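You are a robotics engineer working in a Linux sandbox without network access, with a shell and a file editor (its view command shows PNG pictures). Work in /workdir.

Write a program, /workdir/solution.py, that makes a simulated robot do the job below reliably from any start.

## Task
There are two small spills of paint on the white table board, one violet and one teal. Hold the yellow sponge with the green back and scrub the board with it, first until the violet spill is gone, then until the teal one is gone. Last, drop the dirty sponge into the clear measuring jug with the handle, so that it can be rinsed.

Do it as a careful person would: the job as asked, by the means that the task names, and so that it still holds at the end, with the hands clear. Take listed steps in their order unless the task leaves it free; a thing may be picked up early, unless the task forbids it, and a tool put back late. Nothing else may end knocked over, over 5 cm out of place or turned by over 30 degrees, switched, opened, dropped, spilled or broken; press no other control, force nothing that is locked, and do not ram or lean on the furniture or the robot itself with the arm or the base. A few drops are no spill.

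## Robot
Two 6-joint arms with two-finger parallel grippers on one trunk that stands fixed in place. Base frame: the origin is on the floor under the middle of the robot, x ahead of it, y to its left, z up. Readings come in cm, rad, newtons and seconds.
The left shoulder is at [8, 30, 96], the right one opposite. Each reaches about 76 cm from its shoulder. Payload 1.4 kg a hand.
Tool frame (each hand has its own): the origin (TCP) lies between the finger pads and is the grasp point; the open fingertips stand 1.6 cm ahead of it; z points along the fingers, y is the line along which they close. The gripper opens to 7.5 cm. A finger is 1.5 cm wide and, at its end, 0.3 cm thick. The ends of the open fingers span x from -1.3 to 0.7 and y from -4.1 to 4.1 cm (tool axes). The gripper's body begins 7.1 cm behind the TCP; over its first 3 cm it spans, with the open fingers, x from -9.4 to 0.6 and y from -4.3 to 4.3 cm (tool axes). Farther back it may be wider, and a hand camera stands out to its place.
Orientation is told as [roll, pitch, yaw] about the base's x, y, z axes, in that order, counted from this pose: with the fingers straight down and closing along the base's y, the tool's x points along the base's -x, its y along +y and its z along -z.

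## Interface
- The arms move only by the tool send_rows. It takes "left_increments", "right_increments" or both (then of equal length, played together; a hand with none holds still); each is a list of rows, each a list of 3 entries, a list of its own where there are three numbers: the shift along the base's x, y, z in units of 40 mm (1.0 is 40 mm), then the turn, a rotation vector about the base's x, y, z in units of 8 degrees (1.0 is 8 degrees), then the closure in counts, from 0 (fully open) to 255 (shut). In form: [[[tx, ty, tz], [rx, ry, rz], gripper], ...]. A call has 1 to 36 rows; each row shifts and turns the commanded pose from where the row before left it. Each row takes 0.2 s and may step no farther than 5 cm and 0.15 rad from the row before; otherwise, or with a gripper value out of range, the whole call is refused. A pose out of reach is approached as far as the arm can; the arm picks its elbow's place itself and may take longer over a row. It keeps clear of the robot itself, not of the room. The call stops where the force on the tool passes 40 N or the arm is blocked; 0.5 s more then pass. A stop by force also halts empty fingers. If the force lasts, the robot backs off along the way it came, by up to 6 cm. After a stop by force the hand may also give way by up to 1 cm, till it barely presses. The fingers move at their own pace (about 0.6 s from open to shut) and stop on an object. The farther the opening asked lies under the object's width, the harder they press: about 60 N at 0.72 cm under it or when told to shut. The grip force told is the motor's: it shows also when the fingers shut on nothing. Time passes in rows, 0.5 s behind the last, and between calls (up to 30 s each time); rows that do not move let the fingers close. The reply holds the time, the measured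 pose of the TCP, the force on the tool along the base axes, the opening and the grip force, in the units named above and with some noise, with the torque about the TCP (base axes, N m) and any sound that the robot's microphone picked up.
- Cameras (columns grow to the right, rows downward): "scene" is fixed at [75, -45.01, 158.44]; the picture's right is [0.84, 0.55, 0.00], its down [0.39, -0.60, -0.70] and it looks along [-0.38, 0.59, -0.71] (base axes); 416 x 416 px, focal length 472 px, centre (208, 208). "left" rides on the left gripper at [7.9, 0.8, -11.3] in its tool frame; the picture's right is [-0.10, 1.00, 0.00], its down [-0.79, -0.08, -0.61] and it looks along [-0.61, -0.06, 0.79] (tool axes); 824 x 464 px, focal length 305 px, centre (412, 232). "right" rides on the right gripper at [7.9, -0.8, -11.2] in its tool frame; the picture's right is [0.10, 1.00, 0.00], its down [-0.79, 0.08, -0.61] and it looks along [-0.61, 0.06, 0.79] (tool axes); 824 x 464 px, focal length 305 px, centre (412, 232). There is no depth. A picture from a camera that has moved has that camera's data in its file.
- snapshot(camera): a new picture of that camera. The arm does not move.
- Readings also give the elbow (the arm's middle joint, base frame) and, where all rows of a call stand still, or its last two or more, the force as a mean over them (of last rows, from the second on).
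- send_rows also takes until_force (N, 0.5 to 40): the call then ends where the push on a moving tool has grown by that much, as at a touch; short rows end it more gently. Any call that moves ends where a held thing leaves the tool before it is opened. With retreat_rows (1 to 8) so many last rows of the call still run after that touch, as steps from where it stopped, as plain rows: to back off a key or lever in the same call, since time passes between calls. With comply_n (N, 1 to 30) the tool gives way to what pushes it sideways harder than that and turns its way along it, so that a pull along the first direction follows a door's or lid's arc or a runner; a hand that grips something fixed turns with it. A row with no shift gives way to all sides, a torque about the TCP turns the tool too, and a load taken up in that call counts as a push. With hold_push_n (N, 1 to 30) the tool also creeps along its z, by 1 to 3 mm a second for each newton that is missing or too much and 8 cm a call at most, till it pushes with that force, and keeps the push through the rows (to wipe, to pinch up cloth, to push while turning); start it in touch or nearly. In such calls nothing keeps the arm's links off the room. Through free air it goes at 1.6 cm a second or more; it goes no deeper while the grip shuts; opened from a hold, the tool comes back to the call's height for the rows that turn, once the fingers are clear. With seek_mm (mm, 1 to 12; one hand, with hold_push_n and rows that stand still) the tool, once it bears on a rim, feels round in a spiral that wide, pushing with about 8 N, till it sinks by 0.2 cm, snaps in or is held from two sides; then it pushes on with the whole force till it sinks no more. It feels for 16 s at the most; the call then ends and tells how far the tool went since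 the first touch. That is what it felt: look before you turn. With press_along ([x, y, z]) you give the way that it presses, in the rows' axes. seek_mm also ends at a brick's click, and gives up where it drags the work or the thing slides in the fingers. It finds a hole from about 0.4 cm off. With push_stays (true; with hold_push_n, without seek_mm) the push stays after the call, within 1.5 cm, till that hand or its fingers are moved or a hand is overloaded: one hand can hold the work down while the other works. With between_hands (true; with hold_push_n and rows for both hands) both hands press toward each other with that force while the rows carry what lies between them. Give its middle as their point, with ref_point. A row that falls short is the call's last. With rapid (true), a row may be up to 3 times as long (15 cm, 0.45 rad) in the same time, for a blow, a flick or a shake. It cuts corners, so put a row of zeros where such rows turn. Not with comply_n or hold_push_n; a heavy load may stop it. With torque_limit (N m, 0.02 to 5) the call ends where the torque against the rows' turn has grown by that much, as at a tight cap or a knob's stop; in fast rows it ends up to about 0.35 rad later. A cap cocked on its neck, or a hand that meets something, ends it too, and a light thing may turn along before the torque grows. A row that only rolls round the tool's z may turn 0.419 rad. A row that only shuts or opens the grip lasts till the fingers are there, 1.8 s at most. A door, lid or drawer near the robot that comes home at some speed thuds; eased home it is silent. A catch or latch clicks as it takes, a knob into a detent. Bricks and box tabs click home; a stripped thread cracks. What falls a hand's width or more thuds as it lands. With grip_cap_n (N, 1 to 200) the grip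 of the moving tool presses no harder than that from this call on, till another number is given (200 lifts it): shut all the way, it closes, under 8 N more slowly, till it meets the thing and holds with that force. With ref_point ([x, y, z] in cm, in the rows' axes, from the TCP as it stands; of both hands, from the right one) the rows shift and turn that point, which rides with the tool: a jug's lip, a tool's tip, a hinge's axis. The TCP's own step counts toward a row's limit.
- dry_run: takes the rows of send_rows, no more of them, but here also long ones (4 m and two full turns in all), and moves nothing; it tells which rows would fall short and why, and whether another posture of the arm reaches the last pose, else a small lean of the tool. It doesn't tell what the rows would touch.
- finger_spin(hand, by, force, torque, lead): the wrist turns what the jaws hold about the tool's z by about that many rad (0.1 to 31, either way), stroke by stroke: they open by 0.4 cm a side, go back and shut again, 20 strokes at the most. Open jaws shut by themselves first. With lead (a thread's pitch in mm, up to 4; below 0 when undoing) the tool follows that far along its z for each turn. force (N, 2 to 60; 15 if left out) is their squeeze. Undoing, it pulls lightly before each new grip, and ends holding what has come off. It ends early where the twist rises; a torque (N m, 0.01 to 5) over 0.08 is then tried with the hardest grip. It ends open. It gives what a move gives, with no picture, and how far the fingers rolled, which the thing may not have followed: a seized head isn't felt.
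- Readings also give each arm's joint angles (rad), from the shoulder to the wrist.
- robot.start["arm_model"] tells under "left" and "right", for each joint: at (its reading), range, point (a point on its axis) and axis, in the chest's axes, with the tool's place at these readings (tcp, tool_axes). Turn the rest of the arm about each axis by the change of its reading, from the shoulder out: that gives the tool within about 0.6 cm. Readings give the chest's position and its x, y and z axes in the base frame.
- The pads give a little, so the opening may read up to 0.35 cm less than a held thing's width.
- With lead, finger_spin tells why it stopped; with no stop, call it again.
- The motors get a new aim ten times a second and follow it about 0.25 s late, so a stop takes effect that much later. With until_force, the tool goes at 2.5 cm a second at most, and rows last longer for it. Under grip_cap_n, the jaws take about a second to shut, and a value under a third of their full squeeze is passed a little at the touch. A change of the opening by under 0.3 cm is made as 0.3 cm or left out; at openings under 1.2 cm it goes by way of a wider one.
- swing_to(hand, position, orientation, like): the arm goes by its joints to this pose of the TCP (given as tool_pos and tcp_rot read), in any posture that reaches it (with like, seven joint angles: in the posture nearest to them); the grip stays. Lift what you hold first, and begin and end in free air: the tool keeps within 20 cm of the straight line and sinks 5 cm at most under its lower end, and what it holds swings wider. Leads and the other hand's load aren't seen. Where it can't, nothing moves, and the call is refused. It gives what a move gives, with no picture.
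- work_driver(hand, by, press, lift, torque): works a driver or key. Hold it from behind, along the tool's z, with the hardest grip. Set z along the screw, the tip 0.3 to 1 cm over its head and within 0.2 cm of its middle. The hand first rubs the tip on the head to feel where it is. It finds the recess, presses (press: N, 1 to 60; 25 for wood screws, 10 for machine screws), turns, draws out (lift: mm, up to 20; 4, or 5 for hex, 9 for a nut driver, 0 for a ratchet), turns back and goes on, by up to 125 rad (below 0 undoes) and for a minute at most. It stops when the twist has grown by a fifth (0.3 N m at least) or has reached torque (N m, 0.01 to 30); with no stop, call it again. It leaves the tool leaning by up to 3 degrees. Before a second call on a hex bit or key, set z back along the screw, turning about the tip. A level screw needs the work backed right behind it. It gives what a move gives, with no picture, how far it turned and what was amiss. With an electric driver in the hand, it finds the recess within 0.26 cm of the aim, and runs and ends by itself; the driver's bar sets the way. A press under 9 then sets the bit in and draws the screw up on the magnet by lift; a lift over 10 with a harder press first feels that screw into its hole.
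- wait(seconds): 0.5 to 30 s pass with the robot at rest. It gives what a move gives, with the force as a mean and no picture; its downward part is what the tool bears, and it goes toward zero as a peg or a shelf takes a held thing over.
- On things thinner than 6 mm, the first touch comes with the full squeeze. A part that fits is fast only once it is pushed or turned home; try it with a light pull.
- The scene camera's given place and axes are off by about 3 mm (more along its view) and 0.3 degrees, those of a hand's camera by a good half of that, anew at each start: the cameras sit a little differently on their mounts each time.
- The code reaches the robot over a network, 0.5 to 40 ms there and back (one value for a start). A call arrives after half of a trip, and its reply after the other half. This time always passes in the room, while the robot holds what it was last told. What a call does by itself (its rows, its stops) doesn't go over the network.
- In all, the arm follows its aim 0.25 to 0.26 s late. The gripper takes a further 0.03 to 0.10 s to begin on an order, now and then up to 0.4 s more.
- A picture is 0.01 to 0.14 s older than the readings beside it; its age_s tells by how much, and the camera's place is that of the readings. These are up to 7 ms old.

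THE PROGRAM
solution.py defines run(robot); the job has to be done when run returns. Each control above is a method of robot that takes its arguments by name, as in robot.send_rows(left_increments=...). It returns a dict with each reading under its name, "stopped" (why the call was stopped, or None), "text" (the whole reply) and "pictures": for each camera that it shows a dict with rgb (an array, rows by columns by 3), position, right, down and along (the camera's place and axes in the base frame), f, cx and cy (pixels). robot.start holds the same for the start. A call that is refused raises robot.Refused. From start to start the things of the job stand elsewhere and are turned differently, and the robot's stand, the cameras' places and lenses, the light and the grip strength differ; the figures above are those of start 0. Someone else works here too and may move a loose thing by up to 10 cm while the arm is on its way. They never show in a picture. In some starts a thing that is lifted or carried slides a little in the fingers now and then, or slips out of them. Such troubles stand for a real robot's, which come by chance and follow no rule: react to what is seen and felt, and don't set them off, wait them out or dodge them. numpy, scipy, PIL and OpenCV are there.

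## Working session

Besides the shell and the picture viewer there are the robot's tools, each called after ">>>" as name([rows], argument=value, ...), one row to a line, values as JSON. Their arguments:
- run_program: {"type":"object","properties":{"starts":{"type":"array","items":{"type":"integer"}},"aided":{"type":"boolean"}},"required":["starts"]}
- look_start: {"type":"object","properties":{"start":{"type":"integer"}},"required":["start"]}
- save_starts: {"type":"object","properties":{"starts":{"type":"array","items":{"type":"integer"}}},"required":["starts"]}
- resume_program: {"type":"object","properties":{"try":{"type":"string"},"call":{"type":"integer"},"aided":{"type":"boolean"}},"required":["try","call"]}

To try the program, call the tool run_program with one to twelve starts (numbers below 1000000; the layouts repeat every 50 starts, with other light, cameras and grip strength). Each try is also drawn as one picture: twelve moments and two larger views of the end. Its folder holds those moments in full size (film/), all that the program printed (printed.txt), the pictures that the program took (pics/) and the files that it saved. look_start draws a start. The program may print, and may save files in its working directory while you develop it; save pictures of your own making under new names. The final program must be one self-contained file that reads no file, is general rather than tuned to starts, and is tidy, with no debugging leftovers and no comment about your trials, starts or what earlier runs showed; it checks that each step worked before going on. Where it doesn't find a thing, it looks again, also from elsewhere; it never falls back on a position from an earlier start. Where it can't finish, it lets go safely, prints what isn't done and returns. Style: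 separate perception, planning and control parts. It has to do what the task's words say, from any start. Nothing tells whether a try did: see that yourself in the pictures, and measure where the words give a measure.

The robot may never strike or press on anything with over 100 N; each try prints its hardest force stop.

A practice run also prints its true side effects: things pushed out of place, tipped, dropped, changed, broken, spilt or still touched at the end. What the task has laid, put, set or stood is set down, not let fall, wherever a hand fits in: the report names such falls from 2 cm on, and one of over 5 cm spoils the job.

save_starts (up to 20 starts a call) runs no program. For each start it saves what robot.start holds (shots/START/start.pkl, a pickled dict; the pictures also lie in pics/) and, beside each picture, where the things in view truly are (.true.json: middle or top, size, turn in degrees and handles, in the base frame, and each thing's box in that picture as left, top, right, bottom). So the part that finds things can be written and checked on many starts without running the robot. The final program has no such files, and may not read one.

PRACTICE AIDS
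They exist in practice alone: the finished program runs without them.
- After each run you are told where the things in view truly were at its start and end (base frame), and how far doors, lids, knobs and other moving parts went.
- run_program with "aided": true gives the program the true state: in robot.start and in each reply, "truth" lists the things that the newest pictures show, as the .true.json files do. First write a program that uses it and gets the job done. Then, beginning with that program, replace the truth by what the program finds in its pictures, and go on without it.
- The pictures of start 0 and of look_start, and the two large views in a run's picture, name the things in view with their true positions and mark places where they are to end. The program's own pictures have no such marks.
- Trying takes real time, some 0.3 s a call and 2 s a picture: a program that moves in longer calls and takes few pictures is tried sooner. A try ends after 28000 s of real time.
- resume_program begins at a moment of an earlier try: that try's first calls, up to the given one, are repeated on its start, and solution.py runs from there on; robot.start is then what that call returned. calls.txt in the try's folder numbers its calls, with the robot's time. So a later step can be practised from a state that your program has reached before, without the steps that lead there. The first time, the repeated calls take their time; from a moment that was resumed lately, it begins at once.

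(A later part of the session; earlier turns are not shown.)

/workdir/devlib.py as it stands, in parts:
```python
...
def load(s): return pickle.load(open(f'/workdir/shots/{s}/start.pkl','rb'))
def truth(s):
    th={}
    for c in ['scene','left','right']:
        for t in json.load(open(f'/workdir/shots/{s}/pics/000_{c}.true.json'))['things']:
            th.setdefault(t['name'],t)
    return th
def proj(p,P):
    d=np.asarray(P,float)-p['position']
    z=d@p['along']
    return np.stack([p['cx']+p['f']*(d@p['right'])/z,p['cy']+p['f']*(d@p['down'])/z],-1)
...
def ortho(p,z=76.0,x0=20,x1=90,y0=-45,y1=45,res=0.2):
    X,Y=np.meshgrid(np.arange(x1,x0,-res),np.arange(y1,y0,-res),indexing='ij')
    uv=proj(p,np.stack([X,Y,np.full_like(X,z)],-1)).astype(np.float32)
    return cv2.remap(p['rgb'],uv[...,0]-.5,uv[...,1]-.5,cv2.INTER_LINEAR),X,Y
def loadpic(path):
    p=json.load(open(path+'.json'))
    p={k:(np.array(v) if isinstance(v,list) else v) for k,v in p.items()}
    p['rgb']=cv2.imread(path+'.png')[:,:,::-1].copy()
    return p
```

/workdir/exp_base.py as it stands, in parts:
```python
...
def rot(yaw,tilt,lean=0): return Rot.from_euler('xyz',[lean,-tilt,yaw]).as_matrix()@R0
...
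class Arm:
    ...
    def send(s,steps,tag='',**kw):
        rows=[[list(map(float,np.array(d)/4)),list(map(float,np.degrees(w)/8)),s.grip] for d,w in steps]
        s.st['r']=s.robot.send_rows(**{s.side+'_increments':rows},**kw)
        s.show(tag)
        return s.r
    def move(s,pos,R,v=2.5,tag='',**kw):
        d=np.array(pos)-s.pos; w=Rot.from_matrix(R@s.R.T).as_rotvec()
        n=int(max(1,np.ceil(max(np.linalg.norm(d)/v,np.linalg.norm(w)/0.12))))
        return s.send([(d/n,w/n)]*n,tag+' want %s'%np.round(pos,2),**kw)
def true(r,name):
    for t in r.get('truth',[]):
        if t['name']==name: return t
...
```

View /workdir/runs/002_start2/film.png

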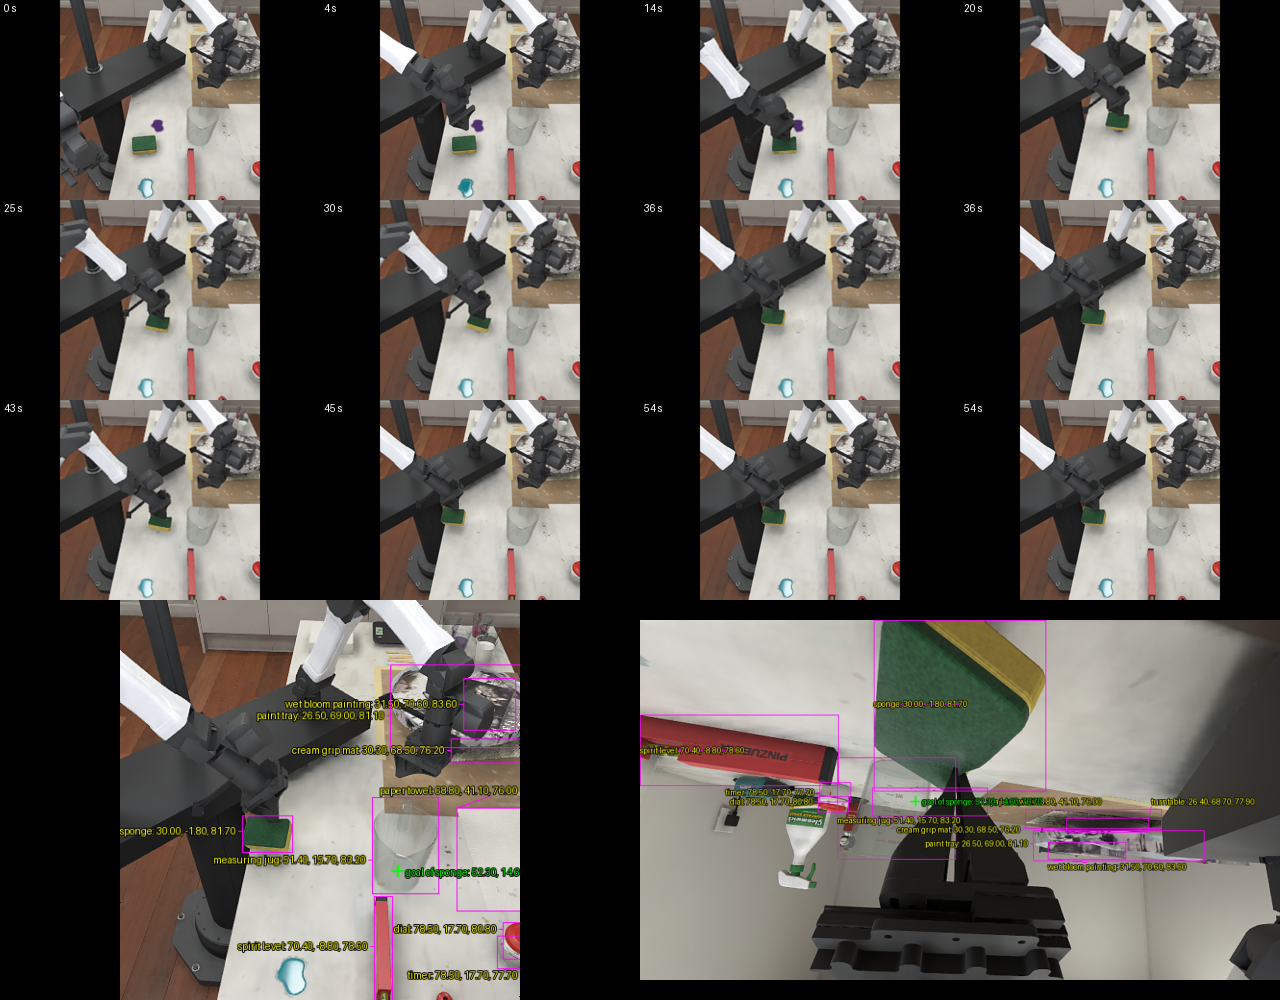

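```bash
cd /workdir; cat > mp.py <<'E'
import sys,cv2,numpy as np
# mp.py out cols scale run names...
out,cols,sc,run=sys.argv[1],int(sys.argv[2]),float(sys.argv[3]),sys.argv[4]
ims=[]
for n in sys.argv[5:]:
    im=cv2.imread(f'{run}/{n}' if n.endswith('.png') else f'{run}/pics/{n}.png')
    im=cv2.resize(im,None,fx=sc,fy=sc,interpolation=cv2.INTER_AREA if sc<1 else cv2.INTER_CUBIC)
    cv2.putText(im,n[-22:],(5,18),0,0.55,(0,0,255),2); ims.append(im)
H=max(i.shape[0] for i in ims);W=max(i.shape[1] for i in ims)
ims=[cv2.copyMakeBorder(i,0,H-i.shape[0],0,W-i.shape[1],0) for i in ims]
while len(ims)%cols: ims.append(np.zeros_like(ims[0]))
cv2.imwrite(out,np.vstack([np.hstack(ims[i:i+cols]) for i in range(0,len(ims),cols)]))
E
python3 mp.py tmp/a.png 2 0.9 runs/002_start2 003_right 007_right 010_right 014_right 016_right 036_right; cat runs/002_start2/calls.txt | cut -c1-200 | head -20
```

```text
1 2.8 s send_rows
2 3.5 s send_rows
3 3.5 s snapshot
4 3.6 s snapshot
5 4.9 s send_rows
6 5.7 s send_rows
7 5.7 s snapshot
8 7.0 s send_rows
9 7.8 s send_rows
10 7.8 s snapshot
11 7.9 s snapshot
12 14.0 s send_rows
13 14.0 s snapshot
14 15.7 s send_rows
15 15.7 s snapshot
16 17.5 s send_rows
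17 18.4 s send_rows
18 19.6 s send_rows
19 20.9 s send_rows
20 22.2 s send_rows
```

View /workdir/tmp/a.png

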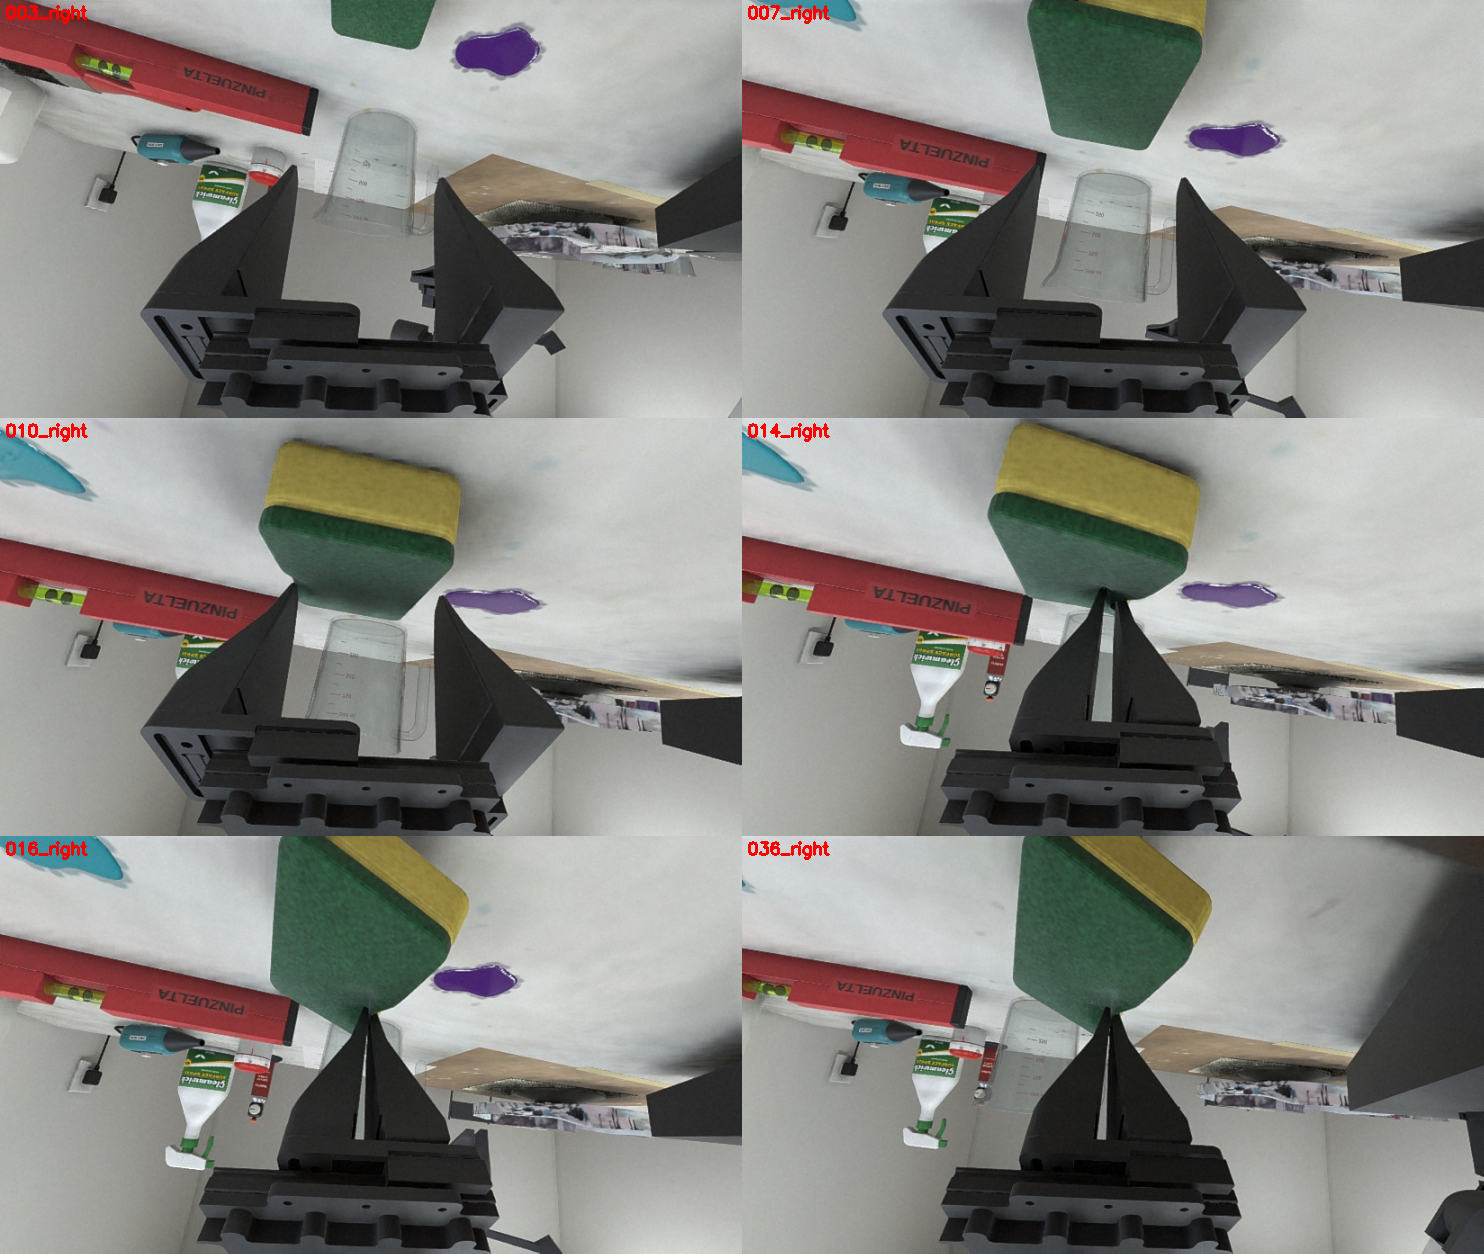

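```bash
cd /workdir; python3 - <<'E'
from devlib import *
ims=[]
for s in [0,2,3,4,8,10,12,14,16,19]:
    d=load(s); p=d['pictures']['scene']; sp=truth(s)['sponge']; c=np.array(sp['centre'])
    o,X,Y=ortho(p,79.2,c[0]-8,c[0]+8,c[1]-8,c[1]+8,0.05)
    f=o.astype(float)+3; r,g,b=f[...,0],f[...,1],f[...,2]
    m=((g>r*1.2)&(g>b*1.1)).astype(np.uint8)
    cs,_=cv2.findContours(m,cv2.RETR_EXTERNAL,cv2.CHAIN_APPROX_NONE); k=max(cs,key=cv2.contourArea)
    (u,v),(w,h),a=cv2.minAreaRect(k)
    print(s,np.round([8-v*.05,8-u*.05,max(w,h)*.05,min(w,h)*.05],2))
    o=o[:,:,::-1].copy(); C=np.array(sp['corners'])
    cv2.polylines(o,[np.c_[(c[1]+8-C[:,1])/.05,(c[0]+8-C[:,0])/.05].astype(np.int32)],True,(0,0,255),1)
    ims.append(o[:320,:320])
top=np.vstack([np.hstack(ims[:5]),np.hstack(ims[5:])])
a=cv2.imread('runs/002_start2/pics/010_right.png')[0:260,240:560]; b=cv2.imread('runs/002_start2/pics/007_right.png')[0:260,260:580]
bot=cv2.resize(np.hstack([a,b]),None,fx=2.5,fy=2.5,interpolation=cv2.INTER_CUBIC)
cv2.imwrite('tmp/a.png',np.vstack([top,bot]))
E
```

```text
0 [0.2  0.24 9.48 6.33]
2 [ 0.07 -0.18  9.34  6.56]
3 [0.55 0.45 9.38 6.55]
4 [-0.33  0.66  9.42  6.32]
8 [ 0.06 -0.26  9.49  6.33]
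10 [-0.09 -0.23  9.72  6.46]
12 [0.91 1.07 9.73 6.31]
14 [-0.47  0.66  9.25  6.35]
16 [1.01 0.34 9.21 6.34]
19 [ 0.15 -0.07  9.49  6.29]
```

View /workdir/tmp/a.png

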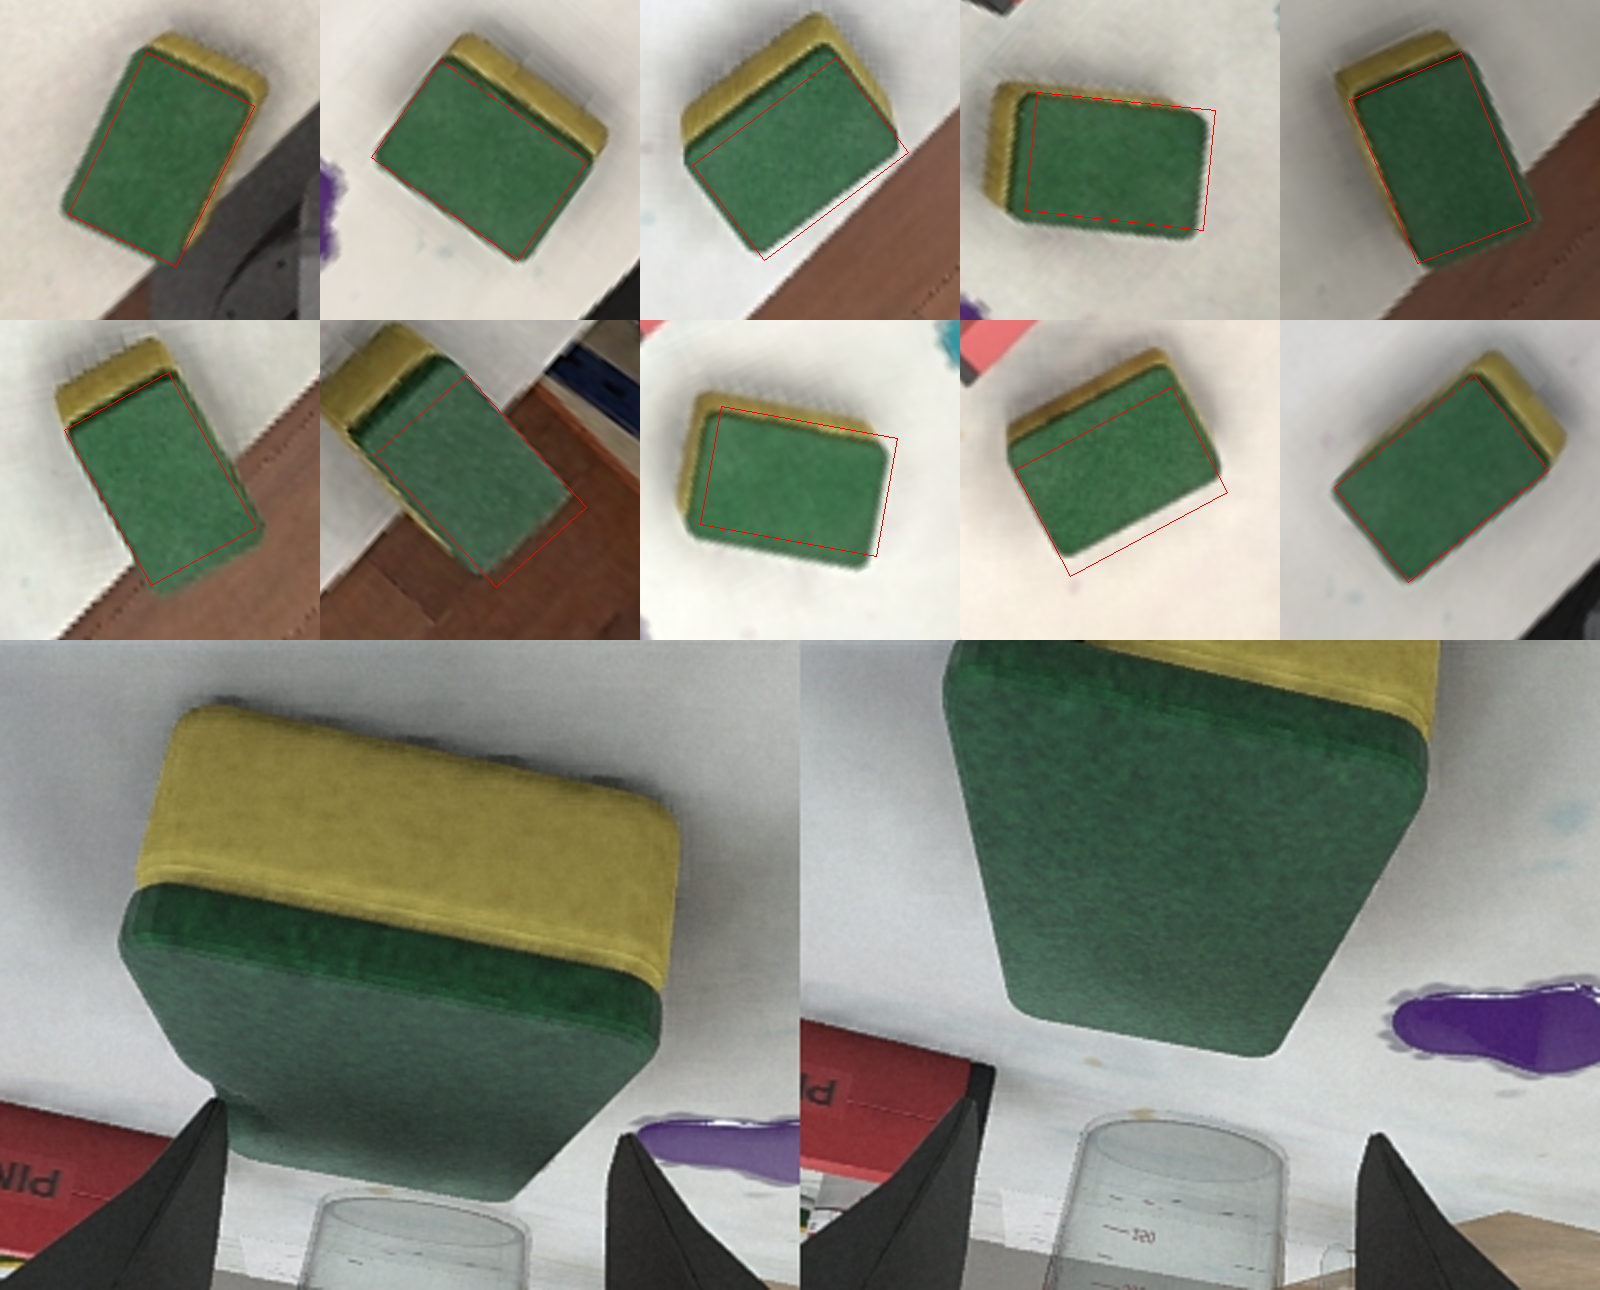

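```bash
cd /workdir; cat > spfit.py <<'E'
import numpy as np, cv2
from scipy.optimize import least_squares
from scipy.spatial.transform import Rotation as Rot
from devlib import proj, back
def balance(rgb):
    f=rgb.astype(np.float32)
    s=f[::4,::4].reshape(-1,3); mx=s.max(1); mn=s.min(1)
    ok=(mn>0.75*mx)&(mx<250)&(mx>100); s=s[ok]
    s=s[s.sum(1)>=np.percentile(s.sum(1),50)]
    return f/np.median(s,0)
def hsv(p):
    f=cv2.GaussianBlur(balance(p['rgb']),(0,0),0.7)
    h=cv2.cvtColor(f.astype(np.float32),cv2.COLOR_RGB2HSV)
    return h[...,0],h[...,1],h[...,2]
def slab(z0,z1,L=9.,W=6.,r=.6,bev=.2):
    pts=[]
    a=np.linspace(0,np.pi/2,4)
    for z,ins in [(z0,bev),(z0+bev,0),(z1-bev,0),(z1,bev)]:
        for sx in(-1,1):
            for sy in(-1,1):
                pts.append(np.c_[sx*(L/2-r+(r-ins)*np.cos(a)),sy*(W/2-r+(r-ins)*np.sin(a)),z+0*a])
    return np.vstack(pts)
def hull_dist(uv,pts):
    h=uv[cv2.convexHull(uv.astype(np.float32),returnPoints=False)[:,0]]
    e=np.roll(h,-1,0)-h; n=np.c_[e[:,1],-e[:,0]]/(np.linalg.norm(e,axis=1)[:,None]+1e-9)
    if ((h.mean(0)-h)*n).sum()>0: n=-n
    return (pts@n.T-(h*n).sum(1)).max(1)
def contours(p,seed):
    H,S,V=hsv(p)
    g=((H>85)&(H<172)&(S>.2)&(V>.08)).astype(np.uint8)
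    y=((H>40)&(H<=85)&(S>.33)&(V>.2)).astype(np.uint8)
    g=cv2.morphologyEx(g,cv2.MORPH_OPEN,np.ones((3,3)))
    n,l,st,c=cv2.connectedComponentsWithStats(g)
    k=1+np.argmax(st[1:,4]/(1+np.linalg.norm(c[1:]-seed,axis=1)/50)); g=(l==k).astype(np.uint8)
    a=cv2.morphologyEx(cv2.morphologyEx(g|y,cv2.MORPH_CLOSE,np.ones((3,3))),cv2.MORPH_OPEN,np.ones((3,3)))
    n,l=cv2.connectedComponents(a); a=(l==np.bincount(l[g>0]).argmax()).astype(np.uint8)
    dark=cv2.dilate(cv2.morphologyEx(((V<.36)&(S<.25)&(a==0)).astype(np.uint8),cv2.MORPH_OPEN,np.ones((3,3))),np.ones((7,7)))
    out=[]
    for m in(g,a):
        cs,_=cv2.findContours(m,cv2.RETR_EXTERNAL,cv2.CHAIN_APPROX_NONE); k=max(cs,key=cv2.contourArea)[:,0]
        ok=(k[:,0]>1)&(k[:,1]>1)&(k[:,0]<m.shape[1]-2)&(k[:,1]<m.shape[0]-2)&(dark[k[:,1],k[:,0]]==0)
        out.append(k[ok][::3]+.5)
    return out
def fit(p,c,yaw,cs,geo={},gt=.8,pr=1):
    G=slab(1.6-gt,1.6,**geo); A=slab(-1.6,1.6,**geo); Rz=Rot.from_euler('z',yaw).as_matrix()
    def res(x):
        R=Rot.from_rotvec(x[3:]).as_matrix()@Rz
        return np.r_[hull_dist(proj(p,G@R.T+c+x[:3]),cs[0])+.5,hull_dist(proj(p,A@R.T+c+x[:3]),cs[1])+.5,pr*x[:3]/2,pr*x[3:]/.06]
    x=np.zeros(6)
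    for sc in(20,1):
        s=least_squares(res,x,loss='soft_l1',f_scale=sc,x_scale=[1,1,1,.1,.1,.1]); x=s.x
    return x,np.median(np.abs(s.fun)),s.cost
E
python3 - <<'E'
from devlib import *; from spfit import *
c=np.array([41.6,-5.7,77.6]); yaw=np.radians(55.2)
ims=[]
for n in ['000_right','007_right','010_right','004_scene']:
    p=loadpic('runs/002_start2/pics/'+n); cs=contours(p,proj(p,c))
    for geo,gt in [({},.8),({},.65),({},.95),(dict(r=.9),.8),(dict(r=.4),.8),(dict(bev=.1),.8),(dict(bev=.35),.8),(dict(L=9.3,W=6.3),.8)]:
        x,m,cost=fit(p,c,yaw,cs,geo,gt)
        # the hand's true place = read place mapped by the inverse of the sponge's apparent displacement
        Ri=Rot.from_rotvec(-x[3:]).as_matrix()
        print(n,geo,gt,x[:3].round(2),np.degrees(x[3:]).round(1),round(m,2),round(cost),'cam err',(Ri@(p['position']-c-x[:3])+c-p['position']).round(2))
    im=p['rgb'][:,:,::-1].copy()
    for k,col in zip(cs,[(0,0,255),(255,0,0)]):
        for u in k.astype(int): im[u[1],u[0]]=col
E
```

```text
000_right {} 0.8 [-0.48 -1.44  1.06] [-1.   7.4 -2.7] 0.43 38 cam err [-1.02  0.6  -2.74]
000_right {} 0.65 [-0.5  -1.47  1.05] [-0.4  7.1 -2.9] 0.51 69 cam err [-0.85  0.85 -2.39]
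000_right {} 0.95 [-0.47 -1.45  1.1 ] [-1.7  7.8 -2.5] 0.28 22 cam err [-1.23  0.41 -3.16]
000_right {'r': 0.9} 0.8 [-0.53 -1.55  1.15] [-1.1  7.1 -3. ] 0.43 51 cam err [-0.77  0.68 -2.79]
000_right {'r': 0.4} 0.8 [-0.45 -1.38  1.01] [-1.   7.5 -2.6] 0.51 47 cam err [-1.15  0.57 -2.73]
000_right {'bev': 0.1} 0.8 [-0.39 -1.25  0.89] [-1.5  7.6 -2.8] 0.41 42 cam err [-1.13  0.23 -2.83]
000_right {'bev': 0.35} 0.8 [-0.6  -1.71  1.31] [-0.3  7.  -2.7] 0.49 49 cam err [-0.79  1.16 -2.58]
000_right {'L': 9.3, 'W': 6.3} 0.8 [-0.09 -0.43  0.17] [-0.5  6.9 -2.9] 0.26 23 cam err [-1.23 -0.28 -1.6 ]
007_right {} 0.8 [-0.59 -1.96 -0.76] [-2.7  7.3 -2.6] 0.32 58 cam err [-0.19  1.2  -0.52]
007_right {} 0.65 [-0.64 -2.03 -0.75] [-2.2  7.  -2.5] 0.42 92 cam err [-0.12  1.37 -0.4 ]
007_right {} 0.95 [-0.54 -1.9  -0.76] [-3.2  7.6 -2.7] 0.29 38 cam err [-0.27  1.05 -0.66]
007_right {'r': 0.9} 0.8 [-0.64 -2.03 -0.69] [-3.   7.4 -2.7] 0.37 53 cam err [-0.14  1.23 -0.63]
007_right {'r': 0.4} 0.8 [-0.57 -1.94 -0.78] [-2.6  7.3 -2.5] 0.43 118 cam err [-0.24  1.22 -0.48]
007_right {'bev': 0.1} 0.8 [-0.53 -1.86 -0.85] [-3.   7.6 -2.7] 0.28 32 cam err [-0.29  1.05 -0.54]
007_right {'bev': 0.35} 0.8 [-0.7  -2.13 -0.6 ] [-2.1  7.2 -2.5] 0.46 140 cam err [-0.09  1.51 -0.55]
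007_right {'L': 9.3, 'W': 6.3} 0.8 [-0.3  -1.54 -1.17] [-2.2  7.  -2.6] 0.33 63 cam err [-0.46  0.84 -0.03]
010_right {} 0.8 [-0.2  -1.65 -1.11] [-2.1  8.5  0.5] 1.57 643 cam err [-0.78  1.49 -0.25]
010_right {} 0.65 [-0.19 -1.62 -1.  ] [0.7 6.9 0.8] 2.05 794 cam err [-0.68  1.79  0.29]
010_right {} 0.95 [-0.18 -1.7  -1.29] [-5.6 10.5 -0.3] 1.15 490 cam err [-0.83  1.11 -0.91]
010_right {'r': 0.9} 0.8 [-0.33 -1.88 -1.18] [-4.6  9.9  0.1] 1.45 781 cam err [-0.69  1.42 -0.74]
010_right {'r': 0.4} 0.8 [-0.11 -1.55 -1.16] [-1.7  8.2  0.2] 1.33 592 cam err [-0.79  1.38 -0.11]
010_right {'bev': 0.1} 0.8 [-0.19 -1.68 -1.35] [-5.  10.2 -0.1] 1.35 712 cam err [-0.85  1.16 -0.71]
010_right {'bev': 0.35} 0.8 [-0.2  -1.73 -0.98] [-0.5  7.3 -0.2] 1.06 624 cam err [-0.54  1.66  0.05]
010_right {'L': 9.3, 'W': 6.3} 0.8 [ 0.1  -1.29 -1.46] [-3.1  8.9 -0.2] 1.07 514 cam err [-1.02  0.93 -0.18]
004_scene {} 0.8 [ 0.78 -0.63  1.58] [ 0.6 -0.1 -0.8] 0.3 6 cam err [-0.2   2.08 -1.37]
004_scene {} 0.65 [ 0.76 -0.62  1.53] [ 1.5  1.  -0.8] 0.3 6 cam err [-1.66  3.17 -0.13]
004_scene {} 0.95 [ 0.8  -0.65  1.64] [-0.1 -1.3 -0.8] 0.31 7 cam err [ 1.36  1.11 -2.71]
004_scene {'r': 0.9} 0.8 [ 0.96 -0.76  1.9 ] [ 0.7 -0.3 -0.8] 0.31 7 cam err [-0.15  2.35 -1.77]
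004_scene {'r': 0.4} 0.8 [ 0.72 -0.6   1.48] [ 0.5 -0.1 -0.7] 0.29 6 cam err [-0.2   1.82 -1.32]
004_scene {'bev': 0.1} 0.8 [ 0.58 -0.5   1.2 ] [-0.2 -1.3 -0.8] 0.27 5 cam err [ 1.54  0.81 -2.3 ]
004_scene {'bev': 0.35} 0.8 [ 1.07 -0.83  2.13] [ 2.1  1.3 -1. ] 0.32 10 cam err [-2.4  4.3 -0.2]
004_scene {'L': 9.3, 'W': 6.3} 0.8 [-0.57  0.28 -0.85] [-0.1 -1.2 -0.8] 0.29 6 cam err [ 2.61  0.26 -0.11]
```

```bash
cd /workdir; (cat exp_base.py; sed -e '/^from devlib/d' spfit.py; cat <<'E'
import pickle
def run(robot):
    st={'r':robot.start}; log=[]
    A=Arm(robot,'right',st)
    def snap(tag,cam='right'):
        r=robot.snapshot(camera=cam)
        log.append(dict(tag=tag,r={k:v for k,v in A.r.items() if k not in('pictures','text')},truth=r['truth'],pic=r['pictures'][cam]))
        return r
    sp=true(robot.start,'sponge'); c=np.array(sp['corners'])[:,:2]
    e=max([c[1]-c[0],c[2]-c[1]],key=np.linalg.norm); ya=np.arctan2(e[1],e[0])
    rad=np.arctan2(sp['centre'][1]+30,sp['centre'][0]-6)
    ya=(ya-rad+np.pi/2)%np.pi-np.pi/2+rad
    c=np.array(sp['centre'])
    A.move(A.pos+[0,0,6],A.R,tag='up')
    for dy,th,le,d in [(0,25,0,14),(-50,25,0,12),(50,25,0,12),(50,0,0,12),(0,0,0,14),(-50,0,0,12),(0,10,20,12),(0,10,-20,12),(0,40,0,14)]:
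        R=rot(rad+np.radians(dy),np.radians(th),np.radians(le))
        A.move(c-d*R[:,2]+1.5*R[:,0],R,tag='view'); A.send([(Z,Z)],'')
        snap('view')
    th=np.radians(25); Rg=rot(ya,th); g=np.array([*c[:2],78.3])
    dp=np.zeros(3); dR=np.eye(3)
    for d in [10,7,5,4,4,0,0]:
        A.move(g-d*Rg[:,2]+dp,dR@Rg,v=2,tag='servo'); A.send([(Z,Z)],'')
        p=snap('servo')['pictures']['right']
        x,m,cost=fit(p,c,ya,contours(p,proj(p,c)),dict(bev=.1,r=.7),.95)
        Ri=Rot.from_rotvec(-x[3:]).as_matrix(); tp=Ri@(A.pos-c-x[:3])+c
        print('fit',x[:3].round(2),np.degrees(x[3:]).round(1),round(m,2),'true tcp - goal',(tp-(g-d*Rg[:,2])).round(2),'read-true',(A.pos-tp).round(2))
        if d>0: dp=A.pos-tp; dR=Ri.T
    for op in [5.5,5,4.5,4,3.5,3]:
        A.grip=int(255*(1-op/7.5)); A.send([(Z,Z)]*2,'close %.1f'%op)
        if op in(4,3): print(true(snap('grip'),'sponge'))
    A.move(A.pos+[0,0,8],A.R,tag='lift'); print(true(snap('held'),'sponge'))
    for x,y,z,dy,th in [(50,-20,90,0,25),(55,-15,84,0,25),(38,0,84,0,25),(38,0,90,40,25),(38,0,90,-40,25),(38,-10,90,0,0),(45,-5,100,0,50),(50,8,104,0,70),(54,15,100,0,80),(54,15,100,0,90),(50,12,100,20,80),(50,12,100,-20,80),(45,-5,100,0,50),(45,-10,86,0,25)]:
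        R=rot(np.arctan2(y+30,x-6)+np.radians(dy),np.radians(th))
        A.move([x,y,z],R,tag='carry'); A.send([(Z,Z)],'')
        print(true(snap('held'),'sponge'))
        if (x,th)==(54,80): snap('scene','scene')
    pickle.dump(dict(log=log,model=robot.start['arm_model']),open('cal.pkl','wb'))
E
) > solution.py
```

```text
(no output)
```

>>> run_program(starts=[2,14,19], aided=true)

```text
start 2: the program ran to its end; ended at 84 s after 102 calls; force stops 0; side effects: sponge is still touched; picture: runs/003_start2/film.png
truly, at the start (base frame, cm): sponge middle [41.6, -5.7, 77.6]; measuring jug middle [51.4, 15.7, 83.2], turned 127.0 degrees; paper towel middle [68.8, 41.1, 76.0], its own corners [[49.1, 39.6, 76.1], [70.3, 21.4, 76.0], [88.4, 42.7, 76.0], [67.2, 60.8, 76.1]], 100% lying open; spirit level middle [70.4, -8.8, 78.6], turned -45.0 degrees; cream grip mat middle [30.3, 68.5, 76.2], turned -35.0 degrees; wet bloom painting middle [31.5, 70.6, 83.6], turned -70.0 degrees; dial middle [78.5, 17.7, 80.8], turned to 0.0 degrees (shut 0.0, open 355.0); paint tray middle [26.5, 69.0, 81.1], turned to 0.0 degrees (shut 0.0, open 360.0); timer middle [78.5, 17.7, 77.7], turned -45.0 degrees
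truly, at the end (base frame, cm): sponge middle [45.1, -8.9, 86.2]; measuring jug middle [51.4, 15.7, 83.2], turned 127.0 degrees; spirit level middle [70.4, -8.8, 78.6], turned -45.0 degrees; paper towel middle [68.8, 41.1, 76.0], its own corners [[49.1, 39.6, 76.1], [70.3, 21.4, 76.0], [88.4, 42.7, 76.0], [67.2, 60.8, 76.1]], 100% lying open; flat brush middle [82.7, -6.4, 76.8], turned -45.0 degrees; cream grip mat middle [30.3, 68.5, 76.2], turned -35.0 degrees; wet bloom painting middle [31.5, 70.6, 83.6], turned -70.0 degrees; dial middle [78.5, 17.7, 80.8], turned to 0.0 degrees (shut 0.0, open 355.0); paint tray middle [26.5, 69.0, 81.1], turned to 0.0 degrees (shut 0.0, open 360.0); timer middle [78.5, 17.7, 77.7], turned -45.0 degrees
truly, parts that move: dial turns from 0 (shut) to 355 (open) degrees: 0 at the start, 0 to 0 on the way, 0 at the end; paint tray turns from 0 (shut) to 360 (open) degrees: 0 at the start, 0 to 0 on the way, 0 at the end; igniter of the torch slides from 0 (shut) to 4 (open) mm: -0 at the start, -0 to -0 on the way, -0 at the end; spray cleaner trigger turns from 0 (shut) to 20 (open) degrees: -0 at the start, -0 to -0 on the way, -0 at the end
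None []
 t 74.1 pos [54.2, 15.22, 100.82] rot [-165.2  -88.7 -151.5] F [-0.4, 0.1, 3.0] T [-0.02, 0.09, -0.03] op 3.18 7.9 q [0.754, 0.717, 0.0, 1.552, -0.721, 1.567, -0.005] stop None []
{'name': 'sponge', 'centre': [53.1, 16.4, 103.5], 'corners': [[56.8, 15.8, 107.3], [52.4, 20.5, 106.9], [49.5, 16.6, 99.6], [53.4, 12.5, 99.9]], 'top_z': 108.5}
carry want [ 50  12 100] t 75.5 pos [49.97, 12.1, 98.79] rot [  0.9 -79.5  63. ] F [6.0, 4.7, -1.3] T [0.11, -0.05, -0.04] op 3.18 8.5 q [0.648, 0.578, 0.0, 1.662, -0.464, 1.112, -0.089] stop None []
 t 76.2 pos [49.99, 12.09, 98.77] rot [  1.  -79.5  62.9] F [3.3, 2.8, -0.9] T [0.03, -0.03, -0.02] op 3.18 8.0 q [0.648, 0.578, 0.0, 1.662, -0.464, 1.112, -0.089] stop None []
{'name': 'sponge', 'centre': [48.7, 14.2, 100.8], 'corners': [[52.6, 15.6, 104.1], [46.8, 18.4, 103.5], [45.0, 12.3, 97.5], [50.1, 9.9, 98.0]], 'top_z': 105.7}
carry want [ 50  12 100] t 78.0 pos [49.88, 11.73, 100.99] rot [ -1.5 -80.5  25.6] F [-4.5, -5.4, -0.6] T [0.04, -0.02, 0.06] op 3.18 8.1 q [0.874, 0.531, 0.0, 1.658, -0.435, 2.018, 0.075] stop None []
 t 78.8 pos [49.86, 11.75, 101.0] rot [ -1.5 -80.5  25.6] F [-3.4, -5.3, -0.8] T [0.05, -0.08, 0.06] op 3.18 7.9 q [0.874, 0.531, 0.0, 1.658, -0.435, 2.018, 0.075] stop None []
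{'name': 'sponge', 'centre': [49.3, 12.8, 103.0], 'corners': [[50.6, 17.1, 106.1], [45.2, 14.0, 99.8], [47.7, 8.9, 99.9], [53.3, 11.1, 106.2]], 'top_z': 107.9}
carry want [ 45  -5 100] t 80.8 pos [45.19, -4.75, 99.07] rot [ -0.4 -49.4  32.5] F [-3.0, -1.5, -2.6] T [0.06, -0.06, -0.03] op 3.18 7.7 q [0.576, 0.164, 0.0, 1.805, 0.309, 1.585, 0.007] stop None []
 t 81.5 pos [45.12, -4.84, 98.98] rot [ -0.3 -49.1  32.4] F [0.1, 0.7, -1.9] T [0.01, -0.05, -0.03] op 3.18 7.9 q [0.576, 0.164, 0.0, 1.805, 0.314, 1.585, 0.007] stop None []
{'name': 'sponge', 'centre': [45.1, -3.1, 99.8], 'corners': [[46.7, 1.9, 100.9], [39.9, -3.3, 98.6], [43.2, -8.0, 98.8], [50.3, -3.5, 101.1]], 'top_z': 103.5}
carry want [ 45 -10  86] t 83.3 pos [44.9, -10.22, 86.77] rot [  0.  -25.3  27.1] F [-5.7, -1.9, -1.1] T [-0.02, -0.05, -0.06] op 3.18 8.1 q [0.471, 0.466, 0.0, 1.719, 0.515, 1.571, -0.003] stop None []
 t 84.0 pos [44.9, -10.22, 86.77] rot [  0.  -25.3  27.1] F [-5.0, -1.4, -0.7] T [-0.04, -0.03, -0.04] op 3.18 8.2 q [0.471, 0.466, 0.0, 1.719, 0.513, 1.571, -0.002] stop None []
{'name': 'sponge', 'centre': [45.1, -8.9, 86.2], 'corners': [[47.2, -3.9, 85.7], [39.8, -8.6, 86.9], [42.7, -13.5, 87.0], [50.4, -9.6, 85.8]], 'top_z': 88.5}

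start 14: the program ran to its end; ended at 79 s after 102 calls; force stops 0; side effects: sponge is still touched; picture: runs/003_start14/film.png
truly, at the start (base frame, cm): sponge middle [47.7, -3.7, 77.6]; measuring jug middle [60.9, 16.0, 83.2], turned 149.0 degrees; paper towel middle [68.8, 41.1, 76.0], its own corners [[49.1, 39.6, 76.1], [70.3, 21.4, 76.0], [88.4, 42.7, 76.0], [67.2, 60.8, 76.1]], 100% lying open; spirit level middle [70.4, -8.8, 78.6], turned -45.0 degrees; dial middle [78.5, 17.7, 80.8], turned to 0.0 degrees (shut 0.0, open 355.0); cream grip mat middle [30.3, 68.5, 76.2], turned -35.0 degrees; timer middle [78.5, 17.7, 77.7], turned -45.0 degrees
truly, at the end (base frame, cm): sponge middle [44.9, -10.6, 84.2]; measuring jug middle [60.9, 16.0, 83.2], turned 149.0 degrees; spirit level middle [70.4, -8.8, 78.6], turned -45.0 degrees; paper towel middle [68.8, 41.1, 76.0], its own corners [[49.1, 39.6, 76.1], [70.3, 21.4, 76.0], [88.4, 42.7, 76.0], [67.2, 60.8, 76.1]], 100% lying open; flat brush middle [82.7, -6.4, 76.8], turned -45.0 degrees; dial middle [78.5, 17.7, 80.8], turned to 0.0 degrees (shut 0.0, open 355.0); cream grip mat middle [30.3, 68.5, 76.2], turned -35.0 degrees; wet bloom painting middle [31.5, 70.6, 83.6], turned -70.0 degrees; paint tray middle [26.5, 69.0, 81.1], turned to 0.0 degrees (shut 0.0, open 360.0); timer middle [78.5, 17.7, 77.7], turned -45.0 degrees; turntable middle [26.4, 68.7, 77.9], turned -45.0 degrees
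truly, parts that move: dial turns from 0 (shut) to 355 (open) degrees: 0 at the start, 0 to 0 on the way, 0 at the end; paint tray turns from 0 (shut) to 360 (open) degrees: 0 at the start, 0 to 0 on the way, 0 at the end; gas knob of the torch turns from 0 (shut) to 90 (open) degrees: 0 at the start, 0 to 0 on the way, 0 at the end; spray cleaner trigger turns from 0 (shut) to 20 (open) degrees: -0 at the start, -0 to -0 on the way, -0 at the end; igniter of the torch slides from 0 (shut) to 4 (open) mm: -0 at the start, -0 to -0 on the way, -0 at the end
.569, -0.003] stop None []
 t 69.4 pos [54.16, 15.21, 100.64] rot [-168.8  -88.9 -147.9] F [0.7, 0.7, 2.0] T [-0.05, 0.07, -0.02] op 3.08 8.1 q [0.754, 0.721, 0.0, 1.555, -0.723, 1.569, -0.003] stop None []
{'name': 'sponge', 'centre': [56.8, 16.1, 97.7], 'corners': [[60.7, 16.1, 101.2], [56.2, 20.7, 100.4], [52.8, 15.6, 94.1], [57.0, 11.6, 94.8]], 'top_z': 102.7}
carry want [ 50  12 100] t 70.8 pos [50.01, 12.42, 98.71] rot [  1.3 -79.5  62.6] F [2.9, 2.3, -2.2] T [0.07, 0.0, -0.06] op 3.08 7.5 q [0.653, 0.586, 0.0, 1.649, -0.461, 1.115, -0.087] stop None []
 t 71.5 pos [50.02, 12.42, 98.7] rot [  1.4 -79.4  62.5] F [1.9, 2.7, -1.4] T [0.08, -0.03, -0.01] op 3.08 8.5 q [0.653, 0.586, 0.0, 1.649, -0.461, 1.117, -0.087] stop None []
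{'name': 'sponge', 'centre': [51.7, 13.5, 95.6], 'corners': [[55.9, 15.4, 98.4], [49.9, 18.0, 97.9], [47.8, 11.2, 92.8], [53.2, 8.9, 93.2]], 'top_z': 100.3}
carry want [ 50  12 100] t 73.2 pos [49.92, 11.47, 100.76] rot [ -2.4 -80.4  26.3] F [-5.2, -7.5, -1.0] T [0.03, -0.12, 0.09] op 3.08 8.2 q [0.871, 0.529, 0.0, 1.672, -0.443, 2.018, 0.073] stop None []
 t 73.9 pos [49.89, 11.49, 100.76] rot [ -1.6 -80.4  25.5] F [-2.8, -3.8, -0.9] T [0.02, -0.05, 0.09] op 3.08 7.8 q [0.871, 0.529, 0.0, 1.67, -0.442, 2.018, 0.077] stop None []
{'name': 'sponge', 'centre': [52.5, 11.5, 97.7], 'corners': [[53.9, 16.2, 99.9], [48.1, 12.1, 94.7], [50.8, 6.9, 95.5], [56.7, 10.5, 100.9]], 'top_z': 102.6}
carry want [ 45  -5 100] t 75.9 pos [45.04, -4.84, 99.08] rot [  0.2 -49.2  31.9] F [-1.7, 0.6, -2.9] T [0.02, -0.09, -0.07] op 3.08 8.2 q [0.576, 0.161, 0.0, 1.806, 0.314, 1.581, 0.012] stop None []
 t 76.6 pos [45.06, -4.86, 99.09] rot [  0.2 -49.2  31.9] F [1.0, 1.3, -1.4] T [0.01, -0.03, -0.05] op 3.08 8.2 q [0.574, 0.161, 0.0, 1.808, 0.314, 1.581, 0.012] stop None []
{'name': 'sponge', 'centre': [46.2, -5.0, 96.1], 'corners': [[47.5, 0.2, 96.4], [40.8, -5.5, 95.5], [44.4, -10.1, 95.9], [51.4, -5.0, 96.9]], 'top_z': 99.3}
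carry want [ 45 -10  86] t 78.3 pos [44.6, -9.97, 86.76] rot [  0.  -26.1  27.5] F [-0.6, -0.1, 0.2] T [0.05, 0.03, -0.06] op 3.08 7.6 q [0.478, 0.45, 0.0, 1.745, 0.49, 1.571, -0.002] stop None []
 t 79.0 pos [44.6, -9.97, 86.75] rot [  0.  -26.   27.5] F [-3.5, -1.8, -0.3] T [0.02, -0.04, 0.0] op 3.08 7.9 q [0.478, 0.452, 0.0, 1.745, 0.49, 1.571, -0.002] stop None []
{'name': 'sponge', 'centre': [44.9, -10.6, 84.2], 'corners': [[46.6, -5.7, 83.0], [39.7, -10.3, 83.0], [43.2, -15.7, 83.1], [50.1, -11.1, 83.2]], 'top_z': 86.2}

start 19: the program ran to its end; ended at 82 s after 102 calls; force stops 0; side effects: sponge is still touched; picture: runs/003_start19/film.png
truly, at the start (base frame, cm): sponge middle [46.5, -11.7, 77.6]; measuring jug middle [62.9, 16.0, 83.2], turned -40.0 degrees; paper towel middle [72.3, 37.6, 76.0], its own corners [[52.6, 36.0, 76.1], [73.9, 17.9, 76.0], [92.0, 39.1, 76.0], [70.8, 57.2, 76.1]], 100% lying open; paint tray middle [30.0, 65.5, 81.1], turned to 0.0 degrees (shut 0.0, open 360.0); cream grip mat middle [33.8, 65.0, 76.2], turned -35.0 degrees; wet bloom painting middle [35.0, 67.0, 83.6], turned -70.0 degrees; spirit level middle [73.9, -12.4, 78.6], turned -45.0 degrees
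truly, at the end (base frame, cm): sponge middle [45.6, -11.0, 84.6]; measuring jug middle [62.9, 16.0, 83.2], turned -40.0 degrees; spirit level middle [73.9, -12.4, 78.6], turned -45.0 degrees; paper towel middle [72.3, 37.6, 76.0], its own corners [[52.6, 36.0, 76.1], [73.9, 17.9, 76.0], [92.0, 39.1, 76.0], [70.8, 57.2, 76.1]], 100% lying open; paint tray middle [30.0, 65.5, 81.1], turned to 0.0 degrees (shut 0.0, open 360.0); cream grip mat middle [33.8, 65.0, 76.2], turned -35.0 degrees; wet bloom painting middle [35.0, 67.0, 83.6], turned -70.0 degrees; flat brush middle [86.3, -9.9, 76.8], turned -45.0 degrees
truly, parts that move: paint tray turns from 0 (shut) to 360 (open) degrees: 0 at the start, 0 to 0 on the way, 0 at the end; dial turns from 0 (shut) to 355 (open) degrees: 0 at the start, 0 to 0 on the way, 0 at the end; gas knob of the torch turns from 0 (shut) to 90 (open) degrees: 0 at the start, 0 to 0 on the way, 0 at the end; spray cleaner trigger turns from 0 (shut) to 20 (open) degrees: -0 at the start, -0 to -0 on the way, -0 at the end; igniter of the torch slides from 0 (shut) to 4 (open) mm: -0 at the start, -0 to -0 on the way, -0 at the end
003] stop None []
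 t 72.4 pos [54.01, 15.23, 100.65] rot [-162.   -89.5 -154.7] F [1.2, 0.0, 1.3] T [-0.04, 0.04, 0.0] op 2.98 10.2 q [0.756, 0.712, 0.0, 1.555, -0.707, 1.571, -0.003] stop None []
{'name': 'sponge', 'centre': [57.2, 15.7, 97.7], 'corners': [[61.5, 15.4, 100.9], [57.0, 20.2, 100.7], [52.9, 15.6, 94.6], [56.7, 11.4, 94.8]], 'top_z': 102.6}
carry want [ 50  12 100] t 73.8 pos [49.97, 12.4, 98.61] rot [  2.7 -79.2  61. ] F [-0.9, -0.5, -2.2] T [0.1, -0.05, -0.06] op 2.98 10.1 q [0.654, 0.585, 0.0, 1.651, -0.456, 1.121, -0.084] stop None []
 t 74.5 pos [49.93, 12.34, 98.51] rot [  3.1 -78.9  60.6] F [1.3, 1.3, -0.8] T [0.09, -0.04, -0.07] op 2.98 10.0 q [0.654, 0.585, 0.0, 1.651, -0.45, 1.121, -0.084] stop None []
{'name': 'sponge', 'centre': [52.1, 13.1, 95.5], 'corners': [[56.7, 14.7, 97.8], [50.8, 17.6, 98.0], [47.8, 11.1, 93.2], [52.8, 8.5, 93.1]], 'top_z': 100.0}
carry want [ 50  12 100] t 76.2 pos [50.05, 11.49, 101.0] rot [ -4.4 -80.9  28.3] F [-3.1, -3.5, 0.5] T [-0.06, 0.0, 0.07] op 2.98 10.2 q [0.871, 0.531, 0.0, 1.667, -0.449, 2.018, 0.065] stop None []
 t 76.9 pos [50.03, 11.5, 101.01] rot [ -4.4 -80.9  28.4] F [-1.5, -2.9, 1.0] T [-0.04, -0.03, 0.05] op 2.98 9.5 q [0.871, 0.529, 0.0, 1.667, -0.449, 2.018, 0.065] stop None []
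{'name': 'sponge', 'centre': [53.2, 11.1, 98.2], 'corners': [[54.9, 15.6, 100.5], [48.8, 12.1, 95.4], [51.0, 6.9, 96.0], [57.5, 9.7, 101.0]], 'top_z': 102.9}
carry want [ 45  -5 100] t 78.8 pos [44.84, -4.54, 99.17] rot [  0.2 -49.   32.1] F [1.2, 1.9, 0.0] T [0.02, -0.02, -0.07] op 2.98 9.1 q [0.583, 0.161, 0.0, 1.801, 0.323, 1.583, 0.014] stop None []
 t 79.6 pos [44.85, -4.55, 99.18] rot [  0.2 -49.1  32.1] F [1.0, 1.8, -2.7] T [0.07, -0.06, -0.03] op 2.98 9.7 q [0.583, 0.161, 0.0, 1.801, 0.323, 1.585, 0.016] stop None []
{'name': 'sponge', 'centre': [46.3, -5.1, 96.2], 'corners': [[48.1, -0.1, 96.5], [41.1, -5.0, 95.9], [44.1, -9.8, 96.1], [51.7, -5.6, 96.7]], 'top_z': 99.2}
carry want [ 45 -10  86] t 81.4 pos [44.97, -10.14, 86.88] rot [  0.  -26.2  27.2] F [-0.6, 0.6, -0.3] T [0.04, -0.02, 0.01] op 2.98 10.0 q [0.471, 0.457, 0.0, 1.731, 0.496, 1.569, -0.003] stop None []
 t 82.1 pos [44.98, -10.14, 86.88] rot [ -0.1 -26.2  27.3] F [-2.9, -0.5, 0.7] T [0.01, -0.04, -0.03] op 2.98 10.5 q [0.471, 0.457, 0.0, 1.731, 0.496, 1.569, -0.005] stop None []
{'name': 'sponge', 'centre': [45.6, -11.0, 84.6], 'corners': [[47.7, -6.2, 83.3], [40.5, -10.0, 83.5], [43.6, -15.8, 83.7], [50.8, -12.0, 83.4]], 'top_z': 86.6}
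```

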